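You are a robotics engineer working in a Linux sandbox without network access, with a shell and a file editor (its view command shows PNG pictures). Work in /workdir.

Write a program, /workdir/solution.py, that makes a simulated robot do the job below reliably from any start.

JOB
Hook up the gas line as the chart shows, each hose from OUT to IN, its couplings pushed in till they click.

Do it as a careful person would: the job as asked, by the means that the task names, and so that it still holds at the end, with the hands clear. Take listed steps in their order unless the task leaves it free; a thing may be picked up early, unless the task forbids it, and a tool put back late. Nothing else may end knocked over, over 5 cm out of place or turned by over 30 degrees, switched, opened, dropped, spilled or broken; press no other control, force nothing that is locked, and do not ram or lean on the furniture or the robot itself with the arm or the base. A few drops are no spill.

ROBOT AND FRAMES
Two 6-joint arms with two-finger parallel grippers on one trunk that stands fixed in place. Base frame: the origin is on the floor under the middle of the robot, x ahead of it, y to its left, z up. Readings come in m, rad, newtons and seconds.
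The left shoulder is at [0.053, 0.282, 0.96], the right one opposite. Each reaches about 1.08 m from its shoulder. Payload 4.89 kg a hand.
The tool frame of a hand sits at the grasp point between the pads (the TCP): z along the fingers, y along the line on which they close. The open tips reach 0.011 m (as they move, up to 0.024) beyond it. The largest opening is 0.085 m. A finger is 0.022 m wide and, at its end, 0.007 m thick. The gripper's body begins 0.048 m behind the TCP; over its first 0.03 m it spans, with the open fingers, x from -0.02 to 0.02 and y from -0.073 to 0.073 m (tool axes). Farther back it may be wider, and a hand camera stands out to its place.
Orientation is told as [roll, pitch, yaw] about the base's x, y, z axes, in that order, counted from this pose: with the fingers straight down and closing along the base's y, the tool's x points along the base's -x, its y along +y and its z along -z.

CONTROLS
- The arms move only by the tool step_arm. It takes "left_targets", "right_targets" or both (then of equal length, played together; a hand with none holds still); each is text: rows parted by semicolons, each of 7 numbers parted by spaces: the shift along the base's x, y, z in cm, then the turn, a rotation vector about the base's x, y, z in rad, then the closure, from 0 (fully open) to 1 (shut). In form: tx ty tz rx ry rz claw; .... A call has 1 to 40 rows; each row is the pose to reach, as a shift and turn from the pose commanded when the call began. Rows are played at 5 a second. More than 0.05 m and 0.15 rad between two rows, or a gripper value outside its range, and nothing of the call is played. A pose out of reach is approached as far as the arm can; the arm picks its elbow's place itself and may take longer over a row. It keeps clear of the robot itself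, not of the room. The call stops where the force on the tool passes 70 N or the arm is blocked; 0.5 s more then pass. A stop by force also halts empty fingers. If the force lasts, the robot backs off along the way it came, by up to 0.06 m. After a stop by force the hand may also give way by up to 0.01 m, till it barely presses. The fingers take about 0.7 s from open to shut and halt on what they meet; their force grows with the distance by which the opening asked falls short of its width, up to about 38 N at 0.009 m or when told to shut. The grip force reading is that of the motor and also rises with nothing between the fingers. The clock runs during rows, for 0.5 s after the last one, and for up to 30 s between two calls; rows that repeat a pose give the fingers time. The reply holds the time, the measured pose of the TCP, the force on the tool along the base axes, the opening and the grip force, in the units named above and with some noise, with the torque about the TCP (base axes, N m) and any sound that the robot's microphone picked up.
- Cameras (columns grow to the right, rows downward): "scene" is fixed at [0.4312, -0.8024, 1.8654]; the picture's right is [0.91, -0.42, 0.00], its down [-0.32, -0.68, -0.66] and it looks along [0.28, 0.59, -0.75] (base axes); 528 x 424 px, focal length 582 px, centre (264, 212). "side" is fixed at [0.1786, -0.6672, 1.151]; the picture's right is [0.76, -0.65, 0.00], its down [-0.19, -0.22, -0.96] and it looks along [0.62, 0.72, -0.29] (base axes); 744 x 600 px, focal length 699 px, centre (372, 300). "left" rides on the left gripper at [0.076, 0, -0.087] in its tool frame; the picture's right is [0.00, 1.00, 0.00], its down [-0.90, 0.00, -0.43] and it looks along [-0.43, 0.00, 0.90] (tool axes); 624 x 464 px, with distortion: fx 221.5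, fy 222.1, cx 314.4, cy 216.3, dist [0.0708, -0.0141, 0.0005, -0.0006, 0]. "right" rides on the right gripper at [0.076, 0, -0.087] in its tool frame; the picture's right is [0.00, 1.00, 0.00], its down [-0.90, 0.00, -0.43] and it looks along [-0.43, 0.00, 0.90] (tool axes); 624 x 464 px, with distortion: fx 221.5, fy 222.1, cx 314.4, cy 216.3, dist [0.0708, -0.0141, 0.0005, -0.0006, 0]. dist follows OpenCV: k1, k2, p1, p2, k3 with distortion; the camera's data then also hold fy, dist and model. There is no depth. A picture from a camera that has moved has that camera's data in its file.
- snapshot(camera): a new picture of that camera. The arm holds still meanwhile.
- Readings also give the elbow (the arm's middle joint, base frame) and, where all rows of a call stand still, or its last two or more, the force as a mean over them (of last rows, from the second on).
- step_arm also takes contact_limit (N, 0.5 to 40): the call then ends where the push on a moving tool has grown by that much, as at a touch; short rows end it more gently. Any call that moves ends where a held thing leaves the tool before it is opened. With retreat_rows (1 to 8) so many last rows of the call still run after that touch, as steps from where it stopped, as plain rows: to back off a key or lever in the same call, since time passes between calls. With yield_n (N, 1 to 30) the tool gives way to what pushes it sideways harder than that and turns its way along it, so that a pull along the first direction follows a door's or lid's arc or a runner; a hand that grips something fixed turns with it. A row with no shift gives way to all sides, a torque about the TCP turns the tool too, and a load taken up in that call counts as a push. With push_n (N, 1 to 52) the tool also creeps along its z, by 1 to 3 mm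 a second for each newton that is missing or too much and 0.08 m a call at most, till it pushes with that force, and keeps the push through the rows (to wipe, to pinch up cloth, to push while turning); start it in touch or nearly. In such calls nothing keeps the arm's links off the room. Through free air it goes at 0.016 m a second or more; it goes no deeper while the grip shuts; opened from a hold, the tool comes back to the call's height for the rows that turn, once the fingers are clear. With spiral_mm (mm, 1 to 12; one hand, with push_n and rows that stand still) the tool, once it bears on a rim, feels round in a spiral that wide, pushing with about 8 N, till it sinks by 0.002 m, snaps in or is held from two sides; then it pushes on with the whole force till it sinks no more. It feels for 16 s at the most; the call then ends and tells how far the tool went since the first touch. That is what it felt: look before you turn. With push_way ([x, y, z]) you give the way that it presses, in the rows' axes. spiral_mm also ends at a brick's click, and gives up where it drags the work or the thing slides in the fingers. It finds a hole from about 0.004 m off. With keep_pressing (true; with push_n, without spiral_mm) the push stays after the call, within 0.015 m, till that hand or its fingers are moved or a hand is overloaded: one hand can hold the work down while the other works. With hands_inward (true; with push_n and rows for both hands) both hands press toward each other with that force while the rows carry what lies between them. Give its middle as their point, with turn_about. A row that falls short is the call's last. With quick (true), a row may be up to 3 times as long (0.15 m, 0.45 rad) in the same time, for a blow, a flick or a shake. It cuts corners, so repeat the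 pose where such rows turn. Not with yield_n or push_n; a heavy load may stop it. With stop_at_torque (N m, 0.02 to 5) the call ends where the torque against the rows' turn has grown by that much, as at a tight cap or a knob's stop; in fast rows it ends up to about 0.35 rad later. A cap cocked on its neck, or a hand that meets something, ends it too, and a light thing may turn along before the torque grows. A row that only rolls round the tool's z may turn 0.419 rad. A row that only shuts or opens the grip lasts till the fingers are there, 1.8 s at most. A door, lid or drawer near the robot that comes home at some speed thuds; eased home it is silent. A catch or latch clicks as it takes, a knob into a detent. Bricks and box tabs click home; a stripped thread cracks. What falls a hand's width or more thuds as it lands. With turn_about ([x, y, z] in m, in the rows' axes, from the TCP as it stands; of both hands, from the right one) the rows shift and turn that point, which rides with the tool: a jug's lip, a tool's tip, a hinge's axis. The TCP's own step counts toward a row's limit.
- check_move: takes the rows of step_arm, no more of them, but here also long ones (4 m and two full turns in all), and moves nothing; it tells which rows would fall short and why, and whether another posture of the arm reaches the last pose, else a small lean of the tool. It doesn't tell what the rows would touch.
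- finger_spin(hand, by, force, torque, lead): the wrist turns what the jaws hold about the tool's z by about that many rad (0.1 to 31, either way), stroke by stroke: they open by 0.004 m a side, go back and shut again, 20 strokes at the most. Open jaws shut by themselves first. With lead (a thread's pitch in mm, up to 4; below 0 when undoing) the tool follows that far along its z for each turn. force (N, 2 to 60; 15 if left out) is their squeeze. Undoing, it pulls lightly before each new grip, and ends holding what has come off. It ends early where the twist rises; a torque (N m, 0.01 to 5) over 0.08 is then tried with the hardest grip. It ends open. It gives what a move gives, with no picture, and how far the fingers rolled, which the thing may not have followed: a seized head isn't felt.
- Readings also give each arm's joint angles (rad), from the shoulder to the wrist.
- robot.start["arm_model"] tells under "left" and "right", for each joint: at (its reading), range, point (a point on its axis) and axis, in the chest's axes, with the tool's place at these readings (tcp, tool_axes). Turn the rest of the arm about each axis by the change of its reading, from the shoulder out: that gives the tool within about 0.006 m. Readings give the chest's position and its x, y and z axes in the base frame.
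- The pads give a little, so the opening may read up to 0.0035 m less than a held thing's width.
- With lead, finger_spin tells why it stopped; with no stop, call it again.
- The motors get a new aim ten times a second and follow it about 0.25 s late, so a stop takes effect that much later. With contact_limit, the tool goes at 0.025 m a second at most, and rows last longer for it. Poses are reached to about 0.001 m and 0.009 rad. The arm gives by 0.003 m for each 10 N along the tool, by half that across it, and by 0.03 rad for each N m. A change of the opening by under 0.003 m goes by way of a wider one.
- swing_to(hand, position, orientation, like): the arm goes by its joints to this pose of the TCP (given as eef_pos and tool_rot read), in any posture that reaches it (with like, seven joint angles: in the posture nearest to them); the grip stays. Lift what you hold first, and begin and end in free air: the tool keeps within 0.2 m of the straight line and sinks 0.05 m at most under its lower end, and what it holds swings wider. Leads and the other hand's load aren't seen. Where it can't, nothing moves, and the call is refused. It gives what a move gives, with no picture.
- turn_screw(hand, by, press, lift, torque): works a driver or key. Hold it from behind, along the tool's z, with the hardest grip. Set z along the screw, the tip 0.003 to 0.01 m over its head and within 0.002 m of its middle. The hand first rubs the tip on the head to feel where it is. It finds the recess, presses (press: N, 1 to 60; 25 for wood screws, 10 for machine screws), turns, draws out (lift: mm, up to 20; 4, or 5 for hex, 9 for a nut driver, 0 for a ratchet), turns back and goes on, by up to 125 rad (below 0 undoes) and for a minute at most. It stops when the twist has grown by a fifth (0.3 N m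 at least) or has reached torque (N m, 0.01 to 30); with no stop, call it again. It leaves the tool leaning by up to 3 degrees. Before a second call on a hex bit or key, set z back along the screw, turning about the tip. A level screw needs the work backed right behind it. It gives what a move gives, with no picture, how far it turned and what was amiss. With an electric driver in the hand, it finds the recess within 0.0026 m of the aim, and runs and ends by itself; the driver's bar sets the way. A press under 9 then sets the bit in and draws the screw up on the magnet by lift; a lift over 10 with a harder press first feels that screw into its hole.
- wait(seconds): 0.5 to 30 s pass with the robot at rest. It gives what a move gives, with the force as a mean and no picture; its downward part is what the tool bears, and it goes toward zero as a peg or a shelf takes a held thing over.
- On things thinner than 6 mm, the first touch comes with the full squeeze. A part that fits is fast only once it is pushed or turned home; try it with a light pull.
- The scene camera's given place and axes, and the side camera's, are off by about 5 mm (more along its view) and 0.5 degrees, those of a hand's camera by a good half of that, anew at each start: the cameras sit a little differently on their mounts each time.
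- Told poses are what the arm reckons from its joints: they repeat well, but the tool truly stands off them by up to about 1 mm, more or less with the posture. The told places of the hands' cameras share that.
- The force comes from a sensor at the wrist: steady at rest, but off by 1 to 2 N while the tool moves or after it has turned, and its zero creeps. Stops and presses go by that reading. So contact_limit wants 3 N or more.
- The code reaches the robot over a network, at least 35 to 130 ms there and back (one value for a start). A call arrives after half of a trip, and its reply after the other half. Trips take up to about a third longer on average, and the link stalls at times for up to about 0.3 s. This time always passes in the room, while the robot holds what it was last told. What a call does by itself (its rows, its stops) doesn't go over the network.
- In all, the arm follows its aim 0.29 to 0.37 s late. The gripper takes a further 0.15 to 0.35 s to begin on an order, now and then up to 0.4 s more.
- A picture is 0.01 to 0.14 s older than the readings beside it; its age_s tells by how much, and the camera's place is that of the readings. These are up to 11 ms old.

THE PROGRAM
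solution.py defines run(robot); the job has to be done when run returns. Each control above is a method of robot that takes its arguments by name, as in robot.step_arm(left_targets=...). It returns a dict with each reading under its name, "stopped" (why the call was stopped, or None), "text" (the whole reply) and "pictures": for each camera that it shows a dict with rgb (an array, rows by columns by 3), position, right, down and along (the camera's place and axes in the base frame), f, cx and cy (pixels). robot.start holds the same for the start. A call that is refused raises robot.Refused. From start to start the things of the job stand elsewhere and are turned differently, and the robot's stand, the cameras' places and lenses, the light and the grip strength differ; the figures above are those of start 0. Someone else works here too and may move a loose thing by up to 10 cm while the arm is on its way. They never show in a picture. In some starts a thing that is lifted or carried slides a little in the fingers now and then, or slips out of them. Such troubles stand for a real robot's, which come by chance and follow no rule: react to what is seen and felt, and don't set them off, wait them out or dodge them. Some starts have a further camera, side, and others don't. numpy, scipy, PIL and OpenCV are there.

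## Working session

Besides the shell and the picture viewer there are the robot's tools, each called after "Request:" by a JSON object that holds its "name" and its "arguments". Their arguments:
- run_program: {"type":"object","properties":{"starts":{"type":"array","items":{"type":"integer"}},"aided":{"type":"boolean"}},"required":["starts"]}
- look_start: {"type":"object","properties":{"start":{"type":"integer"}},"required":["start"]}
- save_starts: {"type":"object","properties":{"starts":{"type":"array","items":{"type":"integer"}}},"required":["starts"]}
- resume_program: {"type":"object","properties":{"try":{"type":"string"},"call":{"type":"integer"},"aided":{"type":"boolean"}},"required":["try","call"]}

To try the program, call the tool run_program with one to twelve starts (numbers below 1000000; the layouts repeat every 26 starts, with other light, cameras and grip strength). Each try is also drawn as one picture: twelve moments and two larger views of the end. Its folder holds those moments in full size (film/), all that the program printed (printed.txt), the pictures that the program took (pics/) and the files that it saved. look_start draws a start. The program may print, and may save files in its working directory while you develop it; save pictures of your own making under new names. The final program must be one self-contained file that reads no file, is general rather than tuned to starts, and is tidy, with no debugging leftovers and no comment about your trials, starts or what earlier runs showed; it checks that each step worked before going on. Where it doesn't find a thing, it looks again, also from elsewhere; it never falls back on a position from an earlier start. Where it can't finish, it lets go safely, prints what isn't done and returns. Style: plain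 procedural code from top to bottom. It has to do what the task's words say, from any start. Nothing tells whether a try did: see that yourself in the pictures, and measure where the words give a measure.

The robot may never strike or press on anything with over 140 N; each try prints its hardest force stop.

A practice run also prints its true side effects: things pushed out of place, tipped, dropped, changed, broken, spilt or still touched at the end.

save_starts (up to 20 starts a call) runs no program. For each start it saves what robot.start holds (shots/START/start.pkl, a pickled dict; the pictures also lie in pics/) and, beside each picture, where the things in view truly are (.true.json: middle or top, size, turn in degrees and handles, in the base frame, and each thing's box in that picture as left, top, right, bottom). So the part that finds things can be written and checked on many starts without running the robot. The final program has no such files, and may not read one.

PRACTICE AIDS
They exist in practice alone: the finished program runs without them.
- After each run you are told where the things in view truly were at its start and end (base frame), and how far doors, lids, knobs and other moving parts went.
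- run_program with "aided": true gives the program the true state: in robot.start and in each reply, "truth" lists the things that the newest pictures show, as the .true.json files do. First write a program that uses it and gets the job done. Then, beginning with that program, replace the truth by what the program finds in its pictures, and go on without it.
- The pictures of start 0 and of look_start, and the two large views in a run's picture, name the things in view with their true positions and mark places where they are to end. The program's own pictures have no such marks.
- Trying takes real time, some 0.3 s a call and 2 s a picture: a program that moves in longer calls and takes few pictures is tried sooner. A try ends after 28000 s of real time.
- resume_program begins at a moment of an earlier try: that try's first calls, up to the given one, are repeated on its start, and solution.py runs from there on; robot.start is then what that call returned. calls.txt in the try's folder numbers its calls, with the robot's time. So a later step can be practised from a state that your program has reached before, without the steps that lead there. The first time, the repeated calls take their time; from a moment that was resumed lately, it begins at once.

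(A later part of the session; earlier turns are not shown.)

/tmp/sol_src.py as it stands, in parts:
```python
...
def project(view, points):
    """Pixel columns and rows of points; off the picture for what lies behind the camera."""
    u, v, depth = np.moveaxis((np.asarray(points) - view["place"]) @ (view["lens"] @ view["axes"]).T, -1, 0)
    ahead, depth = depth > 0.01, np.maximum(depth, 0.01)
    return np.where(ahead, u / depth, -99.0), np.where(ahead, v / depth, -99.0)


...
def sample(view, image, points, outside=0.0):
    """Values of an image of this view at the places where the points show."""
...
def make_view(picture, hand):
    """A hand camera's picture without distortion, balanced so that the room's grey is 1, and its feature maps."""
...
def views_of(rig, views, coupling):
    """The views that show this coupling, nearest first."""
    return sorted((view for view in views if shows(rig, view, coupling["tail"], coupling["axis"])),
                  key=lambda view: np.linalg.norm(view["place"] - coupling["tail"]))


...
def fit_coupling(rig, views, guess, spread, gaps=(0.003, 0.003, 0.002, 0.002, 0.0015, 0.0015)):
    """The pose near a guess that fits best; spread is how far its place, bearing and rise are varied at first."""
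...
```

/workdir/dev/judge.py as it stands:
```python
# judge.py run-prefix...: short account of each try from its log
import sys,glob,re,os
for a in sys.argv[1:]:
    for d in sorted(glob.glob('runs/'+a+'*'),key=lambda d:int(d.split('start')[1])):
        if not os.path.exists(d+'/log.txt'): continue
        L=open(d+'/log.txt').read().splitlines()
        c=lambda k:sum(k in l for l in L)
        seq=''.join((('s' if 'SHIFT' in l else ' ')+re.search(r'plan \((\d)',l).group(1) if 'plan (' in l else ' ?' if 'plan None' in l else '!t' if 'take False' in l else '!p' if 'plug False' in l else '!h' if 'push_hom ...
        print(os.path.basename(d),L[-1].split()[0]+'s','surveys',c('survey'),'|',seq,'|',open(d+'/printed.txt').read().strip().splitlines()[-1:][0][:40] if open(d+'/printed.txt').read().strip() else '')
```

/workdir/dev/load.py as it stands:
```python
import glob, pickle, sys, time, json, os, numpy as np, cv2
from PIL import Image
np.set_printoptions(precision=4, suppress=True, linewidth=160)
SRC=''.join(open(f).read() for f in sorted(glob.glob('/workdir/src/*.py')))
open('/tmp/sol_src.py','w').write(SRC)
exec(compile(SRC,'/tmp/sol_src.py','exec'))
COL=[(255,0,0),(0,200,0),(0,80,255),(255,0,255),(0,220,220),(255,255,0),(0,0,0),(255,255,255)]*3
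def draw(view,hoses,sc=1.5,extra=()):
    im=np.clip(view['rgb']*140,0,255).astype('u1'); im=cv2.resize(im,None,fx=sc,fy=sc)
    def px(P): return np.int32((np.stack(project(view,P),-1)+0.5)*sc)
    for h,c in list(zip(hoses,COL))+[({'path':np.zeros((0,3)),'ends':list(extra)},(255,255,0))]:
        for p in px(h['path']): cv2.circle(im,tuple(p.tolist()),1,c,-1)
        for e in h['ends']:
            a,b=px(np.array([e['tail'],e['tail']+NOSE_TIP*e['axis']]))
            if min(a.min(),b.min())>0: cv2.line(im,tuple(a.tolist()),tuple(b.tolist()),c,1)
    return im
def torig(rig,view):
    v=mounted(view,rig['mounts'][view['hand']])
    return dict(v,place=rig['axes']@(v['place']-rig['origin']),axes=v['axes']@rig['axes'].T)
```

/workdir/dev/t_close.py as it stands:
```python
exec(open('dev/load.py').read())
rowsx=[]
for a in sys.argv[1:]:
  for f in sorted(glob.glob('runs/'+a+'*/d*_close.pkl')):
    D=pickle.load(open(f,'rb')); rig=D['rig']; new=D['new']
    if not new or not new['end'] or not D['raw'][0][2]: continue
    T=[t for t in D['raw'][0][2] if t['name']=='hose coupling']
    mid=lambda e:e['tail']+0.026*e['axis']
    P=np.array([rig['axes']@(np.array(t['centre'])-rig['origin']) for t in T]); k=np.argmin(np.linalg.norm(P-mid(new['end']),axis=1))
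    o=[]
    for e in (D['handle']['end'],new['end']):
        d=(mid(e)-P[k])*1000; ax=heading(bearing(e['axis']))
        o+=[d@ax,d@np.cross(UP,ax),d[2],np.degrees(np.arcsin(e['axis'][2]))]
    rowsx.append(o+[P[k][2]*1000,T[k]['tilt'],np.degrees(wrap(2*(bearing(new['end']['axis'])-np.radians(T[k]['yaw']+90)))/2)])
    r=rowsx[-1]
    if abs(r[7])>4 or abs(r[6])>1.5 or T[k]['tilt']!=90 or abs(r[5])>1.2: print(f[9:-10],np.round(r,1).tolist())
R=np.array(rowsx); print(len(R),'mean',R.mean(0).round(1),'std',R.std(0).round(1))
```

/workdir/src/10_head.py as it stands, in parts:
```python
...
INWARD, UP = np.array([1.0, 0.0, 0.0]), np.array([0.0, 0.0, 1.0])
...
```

Request:
{"name": "run_program", "arguments": {"starts": [1,4,5,7,14,18,21,22,24,25], "aided": true}}

```text
start 1: the program ran to its end; ended at 351 s after 171 calls; force stops 0; side effects: none; picture: runs/013_start1/film.png
truly, at the start (base frame, m): amber hose middle [0.662, 0.365, 0.729]; hose coupling middle [0.753, 0.451, 0.733], turned -69.0 degrees; hose coupling middle [0.787, 0.361, 0.733], turned -69.0 degrees; amber hose middle [0.784, 0.089, 0.729]; hose coupling middle [0.837, -0.024, 0.733], turned -177.0 degrees; hose coupling middle [0.741, -0.028, 0.733], turned -177.0 degrees; amber hose middle [0.717, -0.34, 0.73]; hose coupling middle [0.824, -0.278, 0.734], turned -82.0 degrees; hose coupling middle [0.838, -0.371, 0.733], turned -83.0 degrees; amber hose middle [0.733, -0.241, 0.731]; hose coupling middle [0.723, -0.114, 0.733], turned -16.0 degrees; hose coupling middle [0.811, -0.148, 0.733], turned -19.0 degrees
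truly, at the end (base frame, m): amber hose middle [0.751, 0.177, 0.753]; hose coupling middle [0.857, 0.28, 0.768], turned -90.0 degrees; hose coupling middle [0.857, 0.074, 0.768], turned -90.0 degrees; amber hose middle [0.747, 0.107, 0.747]; hose coupling middle [0.857, 0.189, 0.767], turned -90.0 degrees; hose coupling middle [0.857, 0.026, 0.767], turned -90.0 degrees; amber hose middle [0.77, -0.106, 0.755]; hose coupling middle [0.857, -0.065, 0.768], turned -90.0 degrees; hose coupling middle [0.857, -0.203, 0.767], turned -92.0 degrees; amber hose middle [0.772, -0.001, 0.756]; hose coupling middle [0.856, 0.141, 0.767], turned -89.0 degrees; hose coupling middle [0.857, -0.156, 0.767], turned -91.0 degrees; notebook middle [1.13, 0.52, 0.731], turned -86.0 degrees
The gas line is hooked up as the chart shows.

start 4: the program ran to its end; ended at 533 s after 242 calls; force stops 0; side effects: none; picture: runs/013_start4/film.png
truly, at the start (base frame, m): amber hose middle [0.749, 0.494, 0.729]; hose coupling middle [0.872, 0.516, 0.733], turned -103.0 degrees; hose coupling middle [0.851, 0.422, 0.733], turned -103.0 degrees; amber hose middle [0.817, 0.251, 0.729]; hose coupling middle [0.822, 0.122, 0.733], turned 155.0 degrees; hose coupling middle [0.735, 0.163, 0.733], turned 155.0 degrees; amber hose middle [0.741, -0.338, 0.729]; hose coupling middle [0.858, -0.295, 0.733], turned -92.0 degrees; hose coupling middle [0.855, -0.39, 0.733], turned -92.0 degrees; amber hose middle [0.653, -0.115, 0.729]; hose coupling middle [0.674, 0.008, 0.733], turned -32.0 degrees; hose coupling middle [0.755, -0.044, 0.733], turned -32.0 degrees
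truly, at the end (base frame, m): amber hose middle [0.75, 0.175, 0.753]; hose coupling middle [0.857, 0.28, 0.767], turned -90.0 degrees; hose coupling middle [0.857, 0.074, 0.767], turned -90.0 degrees; amber hose middle [0.748, 0.1, 0.747]; hose coupling middle [0.857, 0.189, 0.767], turned -90.0 degrees; hose coupling middle [0.857, 0.026, 0.767], turned -90.0 degrees; amber hose middle [0.745, -0.132, 0.748]; hose coupling middle [0.857, -0.065, 0.767], turned -90.0 degrees; hose coupling middle [0.857, -0.204, 0.767], turned -90.0 degrees; amber hose middle [0.77, -0.007, 0.754]; hose coupling middle [0.857, 0.141, 0.767], turned -89.0 degrees; hose coupling middle [0.857, -0.156, 0.767], turned -91.0 degrees; notebook middle [1.13, 0.52, 0.731], turned -86.0 degrees
The gas line is hooked up as the chart shows.

start 5: the program ran to its end; ended at 1229 s after 740 calls; force stops 0; side effects: none; picture: runs/013_start5/film.png
truly, at the start (base frame, m): amber hose middle [0.738, 0.302, 0.731]; hose coupling middle [0.818, 0.395, 0.733], turned -64.0 degrees; hose coupling middle [0.864, 0.312, 0.733], turned -65.0 degrees; amber hose middle [0.685, 0.208, 0.731]; hose coupling middle [0.784, 0.133, 0.733], turned -150.0 degrees; hose coupling middle [0.702, 0.083, 0.733], turned -151.0 degrees; amber hose middle [0.828, -0.396, 0.729]; hose coupling middle [0.936, -0.333, 0.733], turned -83.0 degrees; hose coupling middle [0.949, -0.428, 0.733], turned -83.0 degrees; amber hose middle [0.685, -0.12, 0.729]; hose coupling middle [0.633, -0.006, 0.733], turned 2.0 degrees; hose coupling middle [0.729, -0.003, 0.733], turned 2.0 degrees
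truly, at the end (base frame, m): amber hose middle [0.77, 0.124, 0.763]; hose coupling middle [0.857, 0.23, 0.768], turned 91.0 degrees; hose coupling middle [0.857, 0.024, 0.767], turned -90.0 degrees; amber hose middle [0.769, 0.088, 0.771]; hose coupling middle [0.857, 0.139, 0.767], turned -90.0 degrees; hose coupling middle [0.857, -0.023, 0.767], turned -92.0 degrees; amber hose middle [0.714, -0.248, 0.759]; hose coupling middle [0.706, -0.372, 0.733], turned 7.0 degrees; hose coupling middle [0.857, -0.254, 0.767], turned -90.0 degrees; amber hose middle [0.72, -0.239, 0.745]; hose coupling middle [0.674, -0.11, 0.734], turned 5.0 degrees; hose coupling middle [0.857, -0.205, 0.767], turned -91.0 degrees
Not done: the hose from port 3 (OUT) to port 7 (IN), counted from the left.
Not done: the hose from port 8 (OUT) to port 6 (IN), counted from the left.

start 7: the program ran to its end; ended at 796 s after 466 calls; force stops 0; side effects: none; picture: runs/013_start7/film.png
truly, at the start (base frame, m): amber hose middle [0.657, 0.374, 0.731]; hose coupling middle [0.783, 0.416, 0.733], turned -90.0 degrees; hose coupling middle [0.761, 0.314, 0.739], turned -94.0 degrees; amber hose middle [0.715, 0.273, 0.729]; hose coupling middle [0.805, 0.189, 0.733], turned -156.0 degrees; hose coupling middle [0.719, 0.146, 0.733], turned -157.0 degrees; amber hose middle [0.805, -0.318, 0.729]; hose coupling middle [0.93, -0.33, 0.733], turned -118.0 degrees; hose coupling middle [0.885, -0.414, 0.733], turned -118.0 degrees; amber hose middle [0.788, -0.184, 0.729]; hose coupling middle [0.734, -0.092, 0.733], turned 22.0 degrees; hose coupling middle [0.822, -0.056, 0.733], turned 22.0 degrees
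truly, at the end (base frame, m): amber hose middle [0.655, 0.081, 0.733]; hose coupling middle [0.534, 0.102, 0.601], turned 9.0 degrees; hose coupling middle [0.856, 0.074, 0.767], turned -90.0 degrees; amber hose middle [0.747, 0.108, 0.748]; hose coupling middle [0.856, 0.189, 0.768], turned -90.0 degrees; hose coupling middle [0.856, 0.026, 0.767], turned -90.0 degrees; amber hose middle [0.766, -0.116, 0.755]; hose coupling middle [0.856, -0.065, 0.767], turned 89.0 degrees; hose coupling middle [0.857, -0.204, 0.767], turned -91.0 degrees; amber hose middle [0.771, -0.014, 0.767]; hose coupling middle [0.857, -0.156, 0.768], turned 89.0 degrees; hose coupling middle [0.857, 0.141, 0.767], turned 90.0 degrees
Not done: the hose from port 1 (OUT) to port 4 (IN), counted from the left.

start 14: the program ran to its end; ended at 621 s after 343 calls; force stops 0; side effects: none; picture: runs/013_start14/film.png
truly, at the start (base frame, m): amber hose middle [0.886, 0.379, 0.729]; hose coupling middle [0.969, 0.464, 0.733], turned -61.0 degrees; hose coupling middle [1.016, 0.381, 0.733], turned -61.0 degrees; amber hose middle [0.721, 0.236, 0.729]; hose coupling middle [0.771, 0.122, 0.733], turned -179.0 degrees; hose coupling middle [0.675, 0.12, 0.733], turned -179.0 degrees; amber hose middle [0.909, -0.317, 0.729]; hose coupling middle [1.034, -0.317, 0.733], turned -113.0 degrees; hose coupling middle [0.997, -0.406, 0.733], turned -113.0 degrees; amber hose middle [0.729, -0.082, 0.729]; hose coupling middle [0.671, 0.028, 0.733], turned 5.0 degrees; hose coupling middle [0.767, 0.037, 0.733], turned 5.0 degrees
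truly, at the end (base frame, m): amber hose middle [0.777, 0.178, 0.758]; hose coupling middle [0.857, 0.279, 0.767], turned -88.0 degrees; hose coupling middle [0.857, 0.074, 0.767], turned -91.0 degrees; amber hose middle [0.747, 0.1, 0.747]; hose coupling middle [0.856, 0.189, 0.767], turned -90.0 degrees; hose coupling middle [0.857, 0.026, 0.767], turned -90.0 degrees; amber hose middle [0.772, -0.109, 0.756]; hose coupling middle [0.857, -0.065, 0.768], turned 69.0 degrees; hose coupling middle [0.857, -0.204, 0.767], turned -91.0 degrees; amber hose middle [0.773, -0.007, 0.747]; hose coupling middle [0.857, 0.141, 0.767], turned -89.0 degrees; hose coupling middle [0.857, -0.156, 0.767], turned -91.0 degrees; notebook middle [1.13, 0.52, 0.731], turned -86.0 degrees
The gas line is hooked up as the chart shows.

start 18: the program ran to its end; ended at 354 s after 174 calls; force stops 0; side effects: none; picture: runs/013_start18/film.png
truly, at the start (base frame, m): amber hose middle [0.819, 0.352, 0.732]; hose coupling middle [0.907, 0.44, 0.733], turned -66.0 degrees; hose coupling middle [0.945, 0.353, 0.733], turned -70.0 degrees; amber hose middle [0.809, 0.264, 0.729]; hose coupling middle [0.838, 0.143, 0.733], turned 171.0 degrees; hose coupling middle [0.743, 0.158, 0.733], turned 172.0 degrees; amber hose middle [0.766, -0.348, 0.729]; hose coupling middle [0.89, -0.325, 0.733], turned -102.0 degrees; hose coupling middle [0.869, -0.419, 0.733], turned -102.0 degrees; amber hose middle [0.776, -0.089, 0.729]; hose coupling middle [0.69, 0.002, 0.733], turned 21.0 degrees; hose coupling middle [0.78, 0.036, 0.733], turned 21.0 degrees
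truly, at the end (base frame, m): amber hose middle [0.778, 0.121, 0.76]; hose coupling middle [0.856, 0.229, 0.767], turned -88.0 degrees; hose coupling middle [0.857, 0.024, 0.768], turned -91.0 degrees; amber hose middle [0.747, 0.056, 0.747]; hose coupling middle [0.857, 0.139, 0.767], turned -89.0 degrees; hose coupling middle [0.857, -0.024, 0.767], turned -90.0 degrees; amber hose middle [0.772, -0.158, 0.753]; hose coupling middle [0.857, -0.115, 0.768], turned -88.0 degrees; hose coupling middle [0.857, -0.254, 0.767], turned -91.0 degrees; amber hose middle [0.773, -0.056, 0.746]; hose coupling middle [0.857, 0.091, 0.767], turned -89.0 degrees; hose coupling middle [0.856, -0.206, 0.767], turned -91.0 degrees; notebook middle [1.13, 0.47, 0.731], turned -86.0 degrees
The gas line is hooked up as the chart shows.

start 21: the program ran to its end; ended at 384 s after 197 calls; force stops 0; side effects: none; picture: runs/013_start21/film.png
truly, at the start (base frame, m): amber hose middle [0.674, 0.291, 0.729]; hose coupling middle [0.74, 0.398, 0.733], turned -54.0 degrees; hose coupling middle [0.796, 0.32, 0.733], turned -54.0 degrees; amber hose middle [0.753, 0.252, 0.735]; hose coupling middle [0.806, 0.134, 0.733], turned 175.0 degrees; hose coupling middle [0.711, 0.142, 0.733], turned 175.0 degrees; amber hose middle [0.863, -0.408, 0.729]; hose coupling middle [0.973, -0.349, 0.733], turned -85.0 degrees; hose coupling middle [0.982, -0.445, 0.733], turned -85.0 degrees; amber hose middle [0.636, -0.063, 0.729]; hose coupling middle [0.647, 0.062, 0.733], turned -28.0 degrees; hose coupling middle [0.732, 0.017, 0.733], turned -28.0 degrees
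truly, at the end (base frame, m): amber hose middle [0.751, 0.126, 0.751]; hose coupling middle [0.857, 0.23, 0.767], turned -90.0 degrees; hose coupling middle [0.857, 0.024, 0.767], turned -90.0 degrees; amber hose middle [0.748, 0.047, 0.747]; hose coupling middle [0.857, 0.139, 0.767], turned -90.0 degrees; hose coupling middle [0.857, -0.024, 0.767], turned -90.0 degrees; amber hose middle [0.745, -0.183, 0.748]; hose coupling middle [0.857, -0.115, 0.767], turned -90.0 degrees; hose coupling middle [0.857, -0.254, 0.768], turned -90.0 degrees; amber hose middle [0.771, -0.057, 0.752]; hose coupling middle [0.856, 0.091, 0.767], turned -89.0 degrees; hose coupling middle [0.857, -0.206, 0.767], turned -91.0 degrees; notebook middle [1.13, 0.47, 0.731], turned -86.0 degrees
The gas line is hooked up as the chart shows.

start 22: the program ran to its end; ended at 343 s after 173 calls; force stops 0; side effects: none; picture: runs/013_start22/film.png
truly, at the start (base frame, m): amber hose middle [0.747, 0.448, 0.729]; hose coupling middle [0.868, 0.482, 0.733], turned -97.0 degrees; hose coupling middle [0.856, 0.387, 0.733], turned -97.0 degrees; amber hose middle [0.718, 0.213, 0.729]; hose coupling middle [0.814, 0.132, 0.733], turned -153.0 degrees; hose coupling middle [0.729, 0.088, 0.733], turned -153.0 degrees; amber hose middle [0.7, -0.309, 0.729]; hose coupling middle [0.809, -0.288, 0.733], turned -104.0 degrees; hose coupling middle [0.819, -0.325, 0.733], turned -78.0 degrees; amber hose middle [0.773, -0.156, 0.729]; hose coupling middle [0.674, -0.08, 0.733], turned 30.0 degrees; hose coupling middle [0.757, -0.033, 0.733], turned 30.0 degrees
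truly, at the end (base frame, m): amber hose middle [0.751, 0.175, 0.751]; hose coupling middle [0.856, 0.28, 0.766], turned -89.0 degrees; hose coupling middle [0.857, 0.074, 0.767], turned -90.0 degrees; amber hose middle [0.747, 0.108, 0.746]; hose coupling middle [0.857, 0.189, 0.767], turned -90.0 degrees; hose coupling middle [0.857, 0.026, 0.767], turned -90.0 degrees; amber hose middle [0.745, -0.132, 0.748]; hose coupling middle [0.857, -0.065, 0.767], turned -90.0 degrees; hose coupling middle [0.857, -0.204, 0.767], turned -90.0 degrees; amber hose middle [0.77, -0.007, 0.754]; hose coupling middle [0.856, 0.141, 0.767], turned -89.0 degrees; hose coupling middle [0.857, -0.156, 0.767], turned -91.0 degrees; notebook middle [1.13, 0.52, 0.731], turned -86.0 degrees
The gas line is hooked up as the chart shows.

start 24: the program ran to its end; ended at 502 s after 315 calls; force stops 0; side effects: none; picture: runs/013_start24/film.png
truly, at the start (base frame, m): amber hose middle [0.69, 0.447, 0.729]; hose coupling middle [0.8, 0.507, 0.733], turned -84.0 degrees; hose coupling middle [0.809, 0.411, 0.733], turned -84.0 degrees; amber hose middle [0.738, 0.238, 0.729]; hose coupling middle [0.775, 0.119, 0.733], turned 175.0 degrees; hose coupling middle [0.68, 0.128, 0.733], turned 175.0 degrees; amber hose middle [0.76, -0.361, 0.729]; hose coupling middle [0.869, -0.305, 0.733], turned -86.0 degrees; hose coupling middle [0.88, -0.382, 0.733], turned -78.0 degrees; amber hose middle [0.793, -0.231, 0.729]; hose coupling middle [0.71, -0.136, 0.733], turned 19.0 degrees; hose coupling middle [0.802, -0.107, 0.733], turned 19.0 degrees
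truly, at the end (base frame, m): amber hose middle [0.751, 0.177, 0.752]; hose coupling middle [0.857, 0.28, 0.767], turned -90.0 degrees; hose coupling middle [0.857, 0.074, 0.767], turned -90.0 degrees; amber hose middle [0.747, 0.108, 0.746]; hose coupling middle [0.857, 0.189, 0.767], turned -90.0 degrees; hose coupling middle [0.857, 0.026, 0.767], turned -90.0 degrees; amber hose middle [0.723, -0.155, 0.763]; hose coupling middle [0.606, -0.214, 0.733], turned -30.0 degrees; hose coupling middle [0.857, -0.204, 0.767], turned -90.0 degrees; amber hose middle [0.77, -0.009, 0.759]; hose coupling middle [0.857, 0.141, 0.768], turned 13.0 degrees; hose coupling middle [0.857, -0.156, 0.767], turned -91.0 degrees
Not done: the hose from port 8 (OUT) to port 6 (IN), counted from the left.

start 25: the program ran to its end; ended at 365 s after 183 calls; force stops 0; side effects: none; picture: runs/013_start25/film.png
truly, at the start (base frame, m): amber hose middle [0.766, 0.455, 0.729]; hose coupling middle [0.891, 0.457, 0.733], turned -112.0 degrees; hose coupling middle [0.856, 0.368, 0.733], turned -112.0 degrees; amber hose middle [0.792, 0.314, 0.729]; hose coupling middle [0.833, 0.191, 0.733], turned 170.0 degrees; hose coupling middle [0.739, 0.208, 0.733], turned 170.0 degrees; amber hose middle [0.675, -0.314, 0.729]; hose coupling middle [0.799, -0.303, 0.733], turned -108.0 degrees; hose coupling middle [0.77, -0.394, 0.733], turned -108.0 degrees; amber hose middle [0.796, -0.071, 0.729]; hose coupling middle [0.747, 0.044, 0.733], turned 1.0 degrees; hose coupling middle [0.843, 0.045, 0.733], turned 1.0 degrees
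truly, at the end (base frame, m): amber hose middle [0.751, 0.176, 0.751]; hose coupling middle [0.857, 0.28, 0.767], turned -90.0 degrees; hose coupling middle [0.857, 0.074, 0.767], turned -90.0 degrees; amber hose middle [0.748, 0.098, 0.747]; hose coupling middle [0.857, 0.189, 0.767], turned -90.0 degrees; hose coupling middle [0.857, 0.026, 0.767], turned -90.0 degrees; amber hose middle [0.745, -0.133, 0.748]; hose coupling middle [0.857, -0.065, 0.767], turned -90.0 degrees; hose coupling middle [0.857, -0.204, 0.768], turned -90.0 degrees; amber hose middle [0.771, -0.007, 0.751]; hose coupling middle [0.856, 0.141, 0.767], turned -89.0 degrees; hose coupling middle [0.857, -0.156, 0.767], turned -91.0 degrees; notebook middle [1.13, 0.52, 0.731], turned -86.0 degrees
The gas line is hooked up as the chart shows.
```

```bash
cd /workdir; python3 dev/judge.py 013; grep -h "push_home True" runs/013*/log.txt | awk '{print $NF}' | sort -n | awk '{a[NR]=$1} END {print a[1],a[2],a[int(NR/2)],a[NR],NR}'
```

```text
013_start1 351s surveys 9 |  4 1 2 6 3 0 7 5 | The gas line is hooked up as the chart s
013_start4 533s surveys 12 |  4 1 6 2 5 7 3 0!h!p 0!h*POP!p 0!h!p 0 | The gas line is hooked up as the chart s
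013_start5 1227s surveys 82 |  6 2!t 2!t 2!t 2!t 2!t 2!t 2!t 2!t 2!t 2!t 2!t 2!t 1 4 3!p 2!t 3 0 2!t 2!t 7 5!p ? s5 ? s2 s5!t 2!t s5!t 2!t 2!t s5!t 2!t s5!t 2!t | Not done: the hose from port 8 (OUT) to 
013_start7 796s surveys 45 |  4 1 3 s6 7 s5 5 s2 s6 6 s2*POP 2 6 ? ? ? ? | Not done: the hose from port 1 (OUT) to 
013_start14 620s surveys 34 |  2 6 4 1 7 s5!t s5!t 0 3 s5!t ? 5 | The gas line is hooked up as the chart s
013_start18 354s surveys 9 |  2 6 4 1 7 5 0 3 | The gas line is hooked up as the chart s
013_start21 384s surveys 13 |  2 6 5 7 4 1 3 0 | The gas line is hooked up as the chart s
013_start22 343s surveys 9 |  4 1 6 2 5 7 3 0 | The gas line is hooked up as the chart s
013_start24 502s surveys 26 |  4 1 3 0 s6!t s2!t s6 7 6 2 ? ? ? ? | Not done: the hose from port 8 (OUT) to 
013_start25 365s surveys 10 |  2 6 5 7 4 1 3 0!t 0 | The gas line is hooked up as the chart s
6.9 7.0 8.8 10.4 77
```

```bash
cd /workdir && cat > dev/landing.py <<'E'
import sys,glob,re
Y=[245,154,106,38,-10,-101,-191,-239]; P={0:3,3:0,4:1,1:4,2:6,6:2,7:5,5:7}
out=[]
for a in sys.argv[1:]:
  for d in sorted(glob.glob('runs/'+a+'*')):
    L=open(d+'/log.txt').read().splitlines()
    for i,l in enumerate(L):
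        m=re.search(r"plan \((\d), '(\w+)', \[(.*?)\], (\S+), 0.008, 'plug (-?[\d.]+)'",l)
        if not m: continue
        p=int(m.group(1)); t=1 if Y[P[p]]>Y[p] else -1
        for l2 in L[i+1:]:
            if 'plan ' in l2: break
            m2=re.search(r'<(?:%d )?\((-?\d+),(-?\d+),(-?\d+)\|(\S+?)\|(\S+?)\)(?: %d)? c(\d+)'%(p,p),l2) if 'survey' in l2 else None
            m2=[x for x in re.finditer(r'<(%d )?\((-?\d+),(-?\d+),(-?\d+)\|(\S+?)\|(\S+?)\)( %d)? c(\d+)'%(p,p),l2) if x.group(1) or x.group(7)]
            if m2:
                g=m2[0].groups(); out.append((p,'%s lead %s: x %s beside %d z %s yaw %.1f sc %s c%s'%(d[14:],m.group(5),g[1],t*(int(g[2])-Y[p]),g[3],t*float(g[4]),g[5],g[7]))); break
for p,s in sorted(out): print(p,s)
E
python3 dev/landing.py 013; python3 dev/show.py 013_start1:last 013_start14:last 013_start18:last 013_start24:last 013_start7:last 013_start5:last
```

```text
0 14 lead 0.0: x -135 beside -96 z 8 yaw -2.0 sc 0.8 c11
0 18 lead -0.08: x -114 beside -56 z 8 yaw -1.8 sc 0.9 c10
1 5 lead 0.0: x -170 beside 45 z 8 yaw 0.9 sc 0.8 c13
2 1 lead -0.08: x -249 beside 138 z 8 yaw 1.6 sc 1.0 c12
2 14 lead 0.0: x -170 beside 115 z 8 yaw 1.0 sc 1.0 c13
2 18 lead 0.0: x -146 beside 113 z 8 yaw 0.8 sc 1.0 c13
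2 21 lead 0.0: x -117 beside 101 z 8 yaw 0.5 sc 1.0 c13
2 25 lead 0.0: x -200 beside 111 z 9 yaw 1.2 sc 1.0 c14
2 7 lead -0.04: x 4 beside 115 z 50 yaw -0.0 sc 0.0 c19
3 1 lead 0.08: x -244 beside 167 z 8 yaw 1.5 sc 1.0 c13
3 21 lead 0.08: x -245 beside 164 z 8 yaw 1.5 sc 0.9 c13
3 22 lead 0.08: x -244 beside 177 z 8 yaw 1.5 sc 0.9 c13
3 24 lead 0.08: x -250 beside 189 z 8 yaw 1.6 sc 1.0 c11
3 25 lead 0.08: x -248 beside 163 z 8 yaw 1.5 sc 0.9 c12
3 4 lead 0.08: x -252 beside 154 z 10 yaw 1.5 sc 0.8 c13
3 5 lead 0.12: x -93 beside -81 z 8 yaw -0.9 sc 1.0 c14
3 7 lead 0.08: x 7 beside 134 z 42 yaw 0.4 sc 0.0 c21
4 1 lead 0.0: x -54 beside 32 z 9 yaw -0.4 sc 0.9 c13
4 14 lead 0.04: x -171 beside 116 z 8 yaw 1.0 sc 0.9 c13
4 18 lead 0.04: x -205 beside 131 z 8 yaw 1.3 sc 0.9 c13
4 21 lead 0.04: x -212 beside 113 z 8 yaw 1.1 sc 0.9 c14
4 22 lead 0.0: x -178 beside 115 z 8 yaw 1.0 sc 0.9 c15
4 24 lead 0.0: x -168 beside 119 z 8 yaw 1.0 sc 0.9 c13
4 25 lead 0.04: x -209 beside 123 z 8 yaw 1.2 sc 0.9 c13
4 4 lead 0.0: x -197 beside 110 z 8 yaw 1.1 sc 0.9 c14
4 7 lead 0.0: x -214 beside 113 z 8 yaw 1.3 sc 0.9 c14
5 21 lead 0.0: x -257 beside 101 z 9 yaw 1.6 sc 0.9 c12
5 22 lead 0.0: x -256 beside 121 z 9 yaw 1.6 sc 1.0 c14
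5 25 lead 0.0: x -260 beside 102 z 8 yaw 1.6 sc 1.0 c12
5 4 lead 0.0: x -241 beside 113 z 9 yaw 1.5 sc 0.9 c11
6 22 lead 0.0: x -200 beside 129 z 9 yaw 1.2 sc 0.9 c14
6 24 lead 0.04: x 11 beside 68 z 81 yaw 0.2 sc 0.0 c58
6 4 lead 0.0: x -228 beside 102 z 9 yaw 1.4 sc 0.9 c13
6 5 lead 0.0: x -244 beside 116 z 9 yaw 1.5 sc 1.0 c12
6 7 lead 0.04: x -134 beside 52 z 8 yaw 0.1 sc 0.3 c44
7 1 lead 0.0: x -120 beside -57 z 8 yaw -1.9 sc 1.0 c12
7 14 lead 0.0: x -23 beside 36 z 38 yaw -0.4 sc 0.0 c49
7 18 lead 0.0: x -174 beside -75 z 8 yaw -1.9 sc 1.0 c17
7 24 lead 0.08: x -233 beside -3 z 8 yaw -1.7 sc 1.0 c30
7 5 lead 0.0: x -249 beside 193 z 3 yaw 1.7 sc 0.0 c15
7 7 lead 0.12: x -218 beside -19 z 10 yaw -2.6 sc 0.8 c22
```

View /workdir/v/a.png

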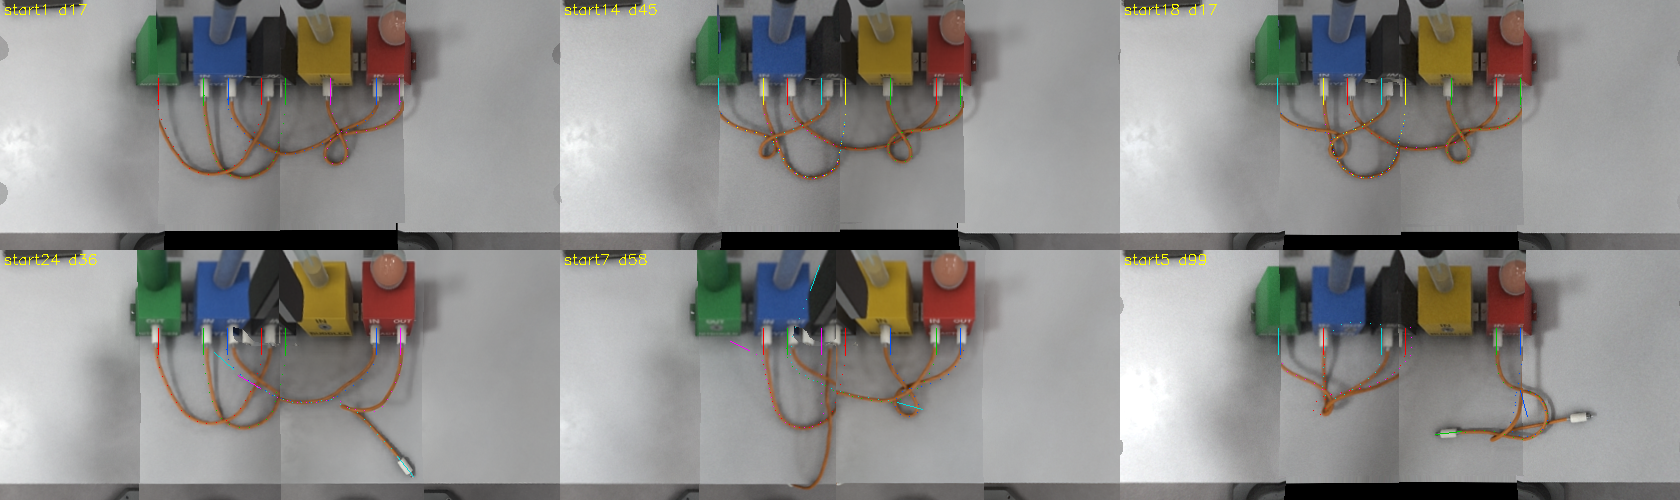

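```bash
cd /workdir && echo S4; grep -v "missed" runs/013_start4/log.txt | cut -c1-190 | sed -n '/plan (0/,$p' | head -24; echo S5; cut -c1-190 runs/013_start5/log.txt | sed -n 6,14p;  grep -B5 -A1 "plug False" runs/013_start5/log.txt | cut -c1-190
```

```text
S4
312   plan (0, 'left', [-0.252, 0.192, 0.01], 1.54, 0.008, 'plug None') [(0, -8.0)]
319   d16 close ([-0.7, 0.6, -0.6], 8.9, (0.06, 0.72))
339      ['spiral_mm', 'push_n', 'push_way'] [-0.026, 0.245, 0.066, 0.007, 0.139] [-2.6, 0.3, -0.1] 0.0155 ['the left tool went since the first touch: [0.0106, 0.0004, 0.0058]', 'stopped in 
345      ['push_n', 'push_way'] [-0.025, 0.245, 0.066, 0.01, 0.131] [-21.4, 3.5, 10.0] 0.0155 []
345    push_home False [-0.025, 0.245, 0.066, 0.01, 0.131] [-21.4, 3.5, 10.0] 0.0155 pull 0.0
346      ['contact_limit'] [-0.029, 0.246, 0.064, 0.005, 0.204] [-8.2, 1.0, 2.0] 0.0155 [" as was asked; the commanded pose now lies on the row's line, as far along as the tool got"]
355    plug False [-0.253, 0.187, 0.027, 1.57, 0.299] [-0.3, 0.1, 0.9] 0.0155 pull 0.0
366 d17 survey [1, 2, 3, 4, 5, 6, 7] <3 (-252,192,10|1.6|0.9) c14 m20>
366   plan (0, 'left', [-0.252, 0.192, 0.01], 1.56, 0.008, 'plug None') [(0, -7.3)]
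372   d18 close ([-0.9, 1.0, -0.8], 8.7, (0.05, 0.72))
405      ['spiral_mm', 'push_n', 'push_way'] [-0.025, 0.246, 0.066, 0.001, 0.15] [-3.2, -0.9, 0.9] 0.0155 ['the left tool went since the first touch: [0.0053, 0.001, 0.003]', 'stopped in row
410      ['push_n', 'push_way'] [-0.022, 0.245, 0.065, 0.006, 0.143] [-20.0, 2.8, 9.2] 0.0155 ['heard: snap']
412    push_home False [-0.022, 0.245, 0.065, 0.006, 0.145] [-19.7, 2.9, 9.6] 0.0155 pull -9.5
414      ['contact_limit'] [-0.027, 0.246, 0.063, 0.004, 0.208] [-13.2, 1.8, 6.6] 0.0155 [" as was asked; the commanded pose now lies on the row's line, as far along as the tool got"]
418      [] [-0.249, 0.187, 0.097, 1.581, 0.309] [0.5, 0.2, -0.7] 0.0155 ['heard: pop']
422    plug False [-0.253, 0.187, 0.027, 1.58, 0.297] [-0.2, 0.2, 1.8] 0.0155 pull 0.1
434 d19 survey [1, 2, 3, 4, 5, 6, 7] <3 (-251,191,10|1.6|0.9) c13 m42>
434   plan (0, 'left', [-0.251, 0.191, 0.01], 1.57, 0.008, 'plug None') [(0, -6.6)]
440   d20 close ([-1.2, 0.8, -0.4], 9.3, (0.09, 0.68))
460      ['spiral_mm', 'push_n', 'push_way'] [-0.026, 0.245, 0.067, 0.002, 0.128] [-3.0, -0.1, -0.1] 0.0155 ['the left tool went since the first touch: [0.0096, 0.0006, 0.0057]', 'stopped in
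466      ['push_n', 'push_way'] [-0.026, 0.245, 0.066, 0.006, 0.121] [-20.4, 3.4, 10.4] 0.0155 []
466    push_home False [-0.026, 0.245, 0.066, 0.006, 0.121] [-20.4, 3.4, 10.4] 0.0155 pull 0.1
468      ['contact_limit'] [-0.03, 0.245, 0.064, 0.002, 0.185] [-7.2, 0.5, 2.1] 0.0155 [" as was asked; the commanded pose now lies on the row's line, as far along as the tool got"]
476    plug False [-0.252, 0.186, 0.027, 1.595, 0.298] [0.0, 0.1, 0.2] 0.0155 pull -0.1
S5
63    push_home True [-0.024, -0.191, 0.063, -0.004, 0.244] [0.1, 0.1, -0.1] 0.0157 pull 8.8
74 d4 survey [6] <6 (-244,-75,9|1.5|1.0) c12 m43> <(-11,324,9|0.5|0.9) (-58,407,8|0.5|0.9) c8 m47> <(-88,153,8|-1.0|0.8) (-170,102,8|-1.1|0.8) c9 m46> <(73,-414,8|0.1|1.0) (83,-321,3|0.0|0.0
84 d5 survey [6] <6 (-244,-76,8|1.5|0.9) c14 m41> <(61,-320,8|0.1|0.9) (74,-415,8|0.1|1.0) c8 m47> <(-11,324,9|0.5|0.8) (-58,407,9|0.5|0.9) c9 m46> <(-88,152,8|-1.0|0.8) (-170,102,8|-1.1|0.7
84   plan (2, 'left', [-0.244, -0.076, 0.008], 1.54, 0.008, 'plug None') [(2, -8.0), (5, 3.3), (7, 2.0), (1, 0.0), (4, 0.0), (3, 5.1), (0, 4.1)]
91   d6 close None
91    take False [-0.244, -0.081, 0.1, 1.533, 0.304] [-3.5, 3.0, -3.2] 0.0287 pull None
100 d7 survey [6] <6 (-244,-75,8|1.5|1.0) c12 m43> <(-11,324,9|0.5|0.9) (-58,406,8|0.5|0.9) c8 m47> <(-170,102,8|-1.1|0.8) (-88,153,8|-1.0|0.8) c9 m46> <(73,-414,9|0.1|1.0) (84,-325,3|-0.1|0
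109 d8 survey [6] <6 (-244,-76,9|1.5|0.9) c13 m42> <(61,-320,8|0.1|0.9) (73,-416,8|0.1|1.0) c10 m45> <(-11,324,9|0.5|0.9) (-58,407,9|0.5|0.9) c9 m46> <(-88,153,8|-1.0|0.8) (-170,102,8|-1.1|0
109   plan (2, 'left', [-0.244, -0.076, 0.009], 1.55, 0.008, 'plug None') [(2, -7.3), (5, 3.4), (7, 2.1), (1, 0.0), (4, 0.0), (3, 5.1), (0, 4.1)]
479 d46 survey [1, 4, 6] <6 (-244,-75,8|1.5|1.0) c13 m42> <(-147,298,8|0.9|0.9) (-91,233,8|1.0|0.8) c8 m47> <(73,-414,9|0.1|0.9) (85,-317,3|0.1|0.0) c13 m0>
488 d47 survey [1, 4, 6] <6 (-244,-76,9|1.5|0.9) c13 m42> <(61,-320,8|0.1|0.9) (73,-415,8|0.1|1.0) c9 m46> <(-91,233,9|1.0|0.7) (-147,298,8|1.0|0.8) c10 m45>
488   plan (3, 'left', [-0.091, 0.233, 0.009], 1.05, 0.008, 'plug 0.12') [(2, 0.4), (5, 3.4), (7, 2.0), (3, 0.1), (0, 2.4)]
494   d48 close ([-0.8, 0.8, -0.8], 8.0, (0.0, 0.96))
502      [] [-0.133, 0.23, 0.209, 1.048, 0.297] [0.6, 0.7, -1.5] 0.0 ['heard: thud', 'stopped in row 11 (left hand): the held thing left the tool']
502    plug False [-0.133, 0.23, 0.209, 1.048, 0.297] [0.6, 0.7, -1.5] 0.0 pull -2.1
513 d49 survey [1, 4, 6] <6 (-244,-75,8|1.5|1.0) c13 m42> <(-98,235,9|1.2|0.8) (-148,296,8|1.0|0.8) c9 m33> <(73,-415,9|0.2|1.0) (83,-317,3|0.2|0.0) c12 m0> <(-20,-17,27|-0.2|0.4) (-101,281,
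--
759 d68 survey [0, 1, 3, 4, 6, 7] <6 (-243,-76,8|1.6|0.9) c14 m8> <0 3 c27 m0> <1 4 c31 m0> <4 1 c33 m0> <7 (-245,-52,3|1.6|0.0) c14 m0> <(-232,-301,8|-1.7|1.0) (-410,-119,8|-2.3|0.0) c54 m0
768 d69 survey [0, 1, 3, 4, 6, 7] <0 3 c25 m30> <6 (-243,-76,8|1.6|0.9) c9 m24> <(-231,-302,8|-1.7|1.0) 7 c37 m18>
768   plan (5, 'right', [-0.231, -0.302, 0.008], -1.69, 0.008, 'plug None') [(2, 2.5), (5, -8.0)]
774   d70 close ([-2.1, 0.1, 0.0], 8.0, (0.0, 0.94))
782      [] [-0.208, -0.269, 0.099, -1.484, 0.302] [-0.6, 0.3, 0.5] 0.0 ['stopped in row 9 (right hand): the held thing left the tool']
782    plug False [-0.208, -0.269, 0.099, -1.484, 0.302] [-0.6, 0.3, 0.5] 0.0 pull 0.7
794 d71 survey [0, 1, 3, 4, 6, 7] <6 (-243,-75,8|1.6|1.0) c11 m16> <0 3 c30 m0> <1 4 c34 m0> <3 0 c33 m0> <4 1 c32 m0> <7 (-248,-40,3|1.6|0.0) c15 m0> <(-239,-317,8|-2.0|1.0) (-420,-77,3|-3.
```

```bash
cd /workdir && python3 dev/t_close.py 013_start4 013_start5 | head; cat > dev/showclose.py <<'E'
exec(open('dev/load.py').read())
ims=[]
for a in sys.argv[1:]:
    d,k=a.split(':'); D=pickle.load(open('runs/%s/d%02d_close.pkl'%(d,int(k)),'rb')); h,p,T=D['raw'][0]
    v=torig(D['rig'],make_view(p,h)); e=(D['new'] or D['handle'])['end']
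    im=draw(v,[],1.0,[e] if e else [])
    im[v['hidden']>0,2]=120
    u=np.int32(project(v,D['handle']['point'])); cv2.circle(im,tuple(u.tolist()),2,(255,0,0),-1)
    ims.append(cv2.resize(im[60:330,160:470],None,fx=1.5,fy=1.5)); cv2.putText(ims[-1],a,(3,14),0,0.5,(255,255,0),1)
    if e: print(a,fit_coupling(D['rig'],[v],e,[0.004,0.004,0,0.1,0])['score'],len(views_of(D['rig'],[v],e)))
Image.fromarray(np.hstack(ims)).save('v/a.png')
E
grep -h "close None" runs/013_start14/log.txt runs/013_start24/log.txt runs/013_start25/log.txt; python3 dev/showclose.py 013_start4:16 013_start5:6 013_start5:70
```

```text
start4/d20 [-1.7, -1.4, 2.4, 6.9, -0.9, -0.0, 1.8, 5.2, 8.0, 90.0, 0.2]
start5/d03 [-1.9, -0.1, 0.5, 0.0, -0.7, 1.3, 0.5, 0.0, 7.5, 90.0, -0.3]
start5/d42 [0.8, 0.0, 0.5, 0.0, 0.9, 0.3, 0.5, 0.0, 7.5, 89.0, 0.4]
start5/d57 [0.2, 0.3, -0.3, -1.2, 1.1, 0.9, -0.5, 0.0, 8.5, 89.0, 0.9]
19 mean [-0.6 -0.4  0.8  1.4 -0.1 -0.   0.4  0.6  7.8 89.9  0.3] std [1.1 1.  0.8 2.6 1.  0.6 0.5 1.5 0.3 0.3 0.5]
333   d21 close None
368   d25 close None
525   d37 close None
188   d10 close None
205   d12 close None
317   d16 close None
013_start4:16 0.7076703634893857 1
013_start5:6 0.18737986848200366 1
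013_start5:70 0.9402180636786908 1
```

View /workdir/v/a.png

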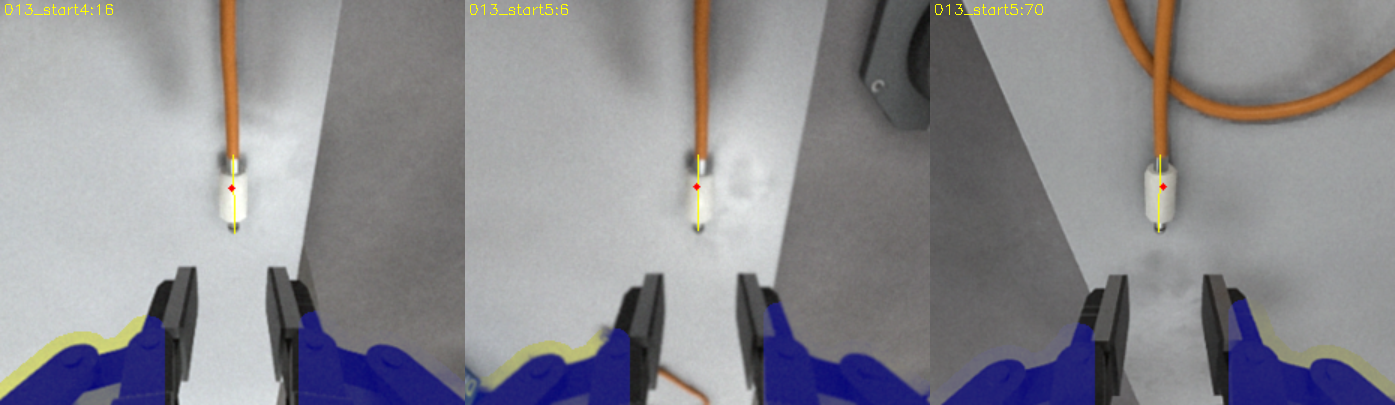

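```bash
cd /workdir && python3 dev/showclose.py 013_start14:21 013_start24:10 013_start25:16; cat > dev/t_col.py <<'E'
exec(open('dev/load.py').read())
R=[]
for f in sorted(glob.glob('runs/01[13]*/d*_close.pkl')):
    D=pickle.load(open(f,'rb')); h,p,T=D['raw'][0]; e=(D['new'] or D['handle'])['end']
    if not e: continue
    v=torig(D['rig'],make_view(p,h)); fl=np.cross(UP,e['axis'])
    P=e['tail']+np.linspace(0.014,0.032,7)[:,None]*e['axis']
    for s in (1,-1):
        a=sample(v,v['rgb'],P+s*0.005*fl).mean(0); b=sample(v,v['rgb'],P+s*0.011*fl); 
        w=lambda c:(c[...,0]-c[...,2])/c.sum(-1)
        R.append((np.log(a.mean()/b.mean()),w(a),w(b).mean(),w(b).std(),a.mean(),b.mean()))
R=np.array(R); print(len(R)); print(np.percentile(R,[1,5,25,50,75,95,99],axis=0).round(3)); lo=R[:,0]<0.08; print(lo.sum(),np.percentile(R[lo,1]-R[lo,2],[0,10,50,90]).round(3))
E
python3 dev/t_col.py
```

```text
013_start24:10 1.0014716095001364 1
013_start25:16 0.16879444809962346 1
342
[[-0.047  0.002 -0.01   0.001  1.004  0.468]
 [-0.002  0.008 -0.007  0.001  1.067  0.568]
 [ 0.21   0.012 -0.004  0.002  1.212  0.711]
 [ 0.432  0.016 -0.002  0.002  1.302  0.874]
 [ 0.538  0.02   0.001  0.003  1.46   1.157]
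 [ 0.7    0.025  0.007  0.005  1.664  1.478]
 [ 0.85   0.032  0.013  0.008  1.766  1.573]]
40 [-0.01   0.011  0.016  0.021]
```

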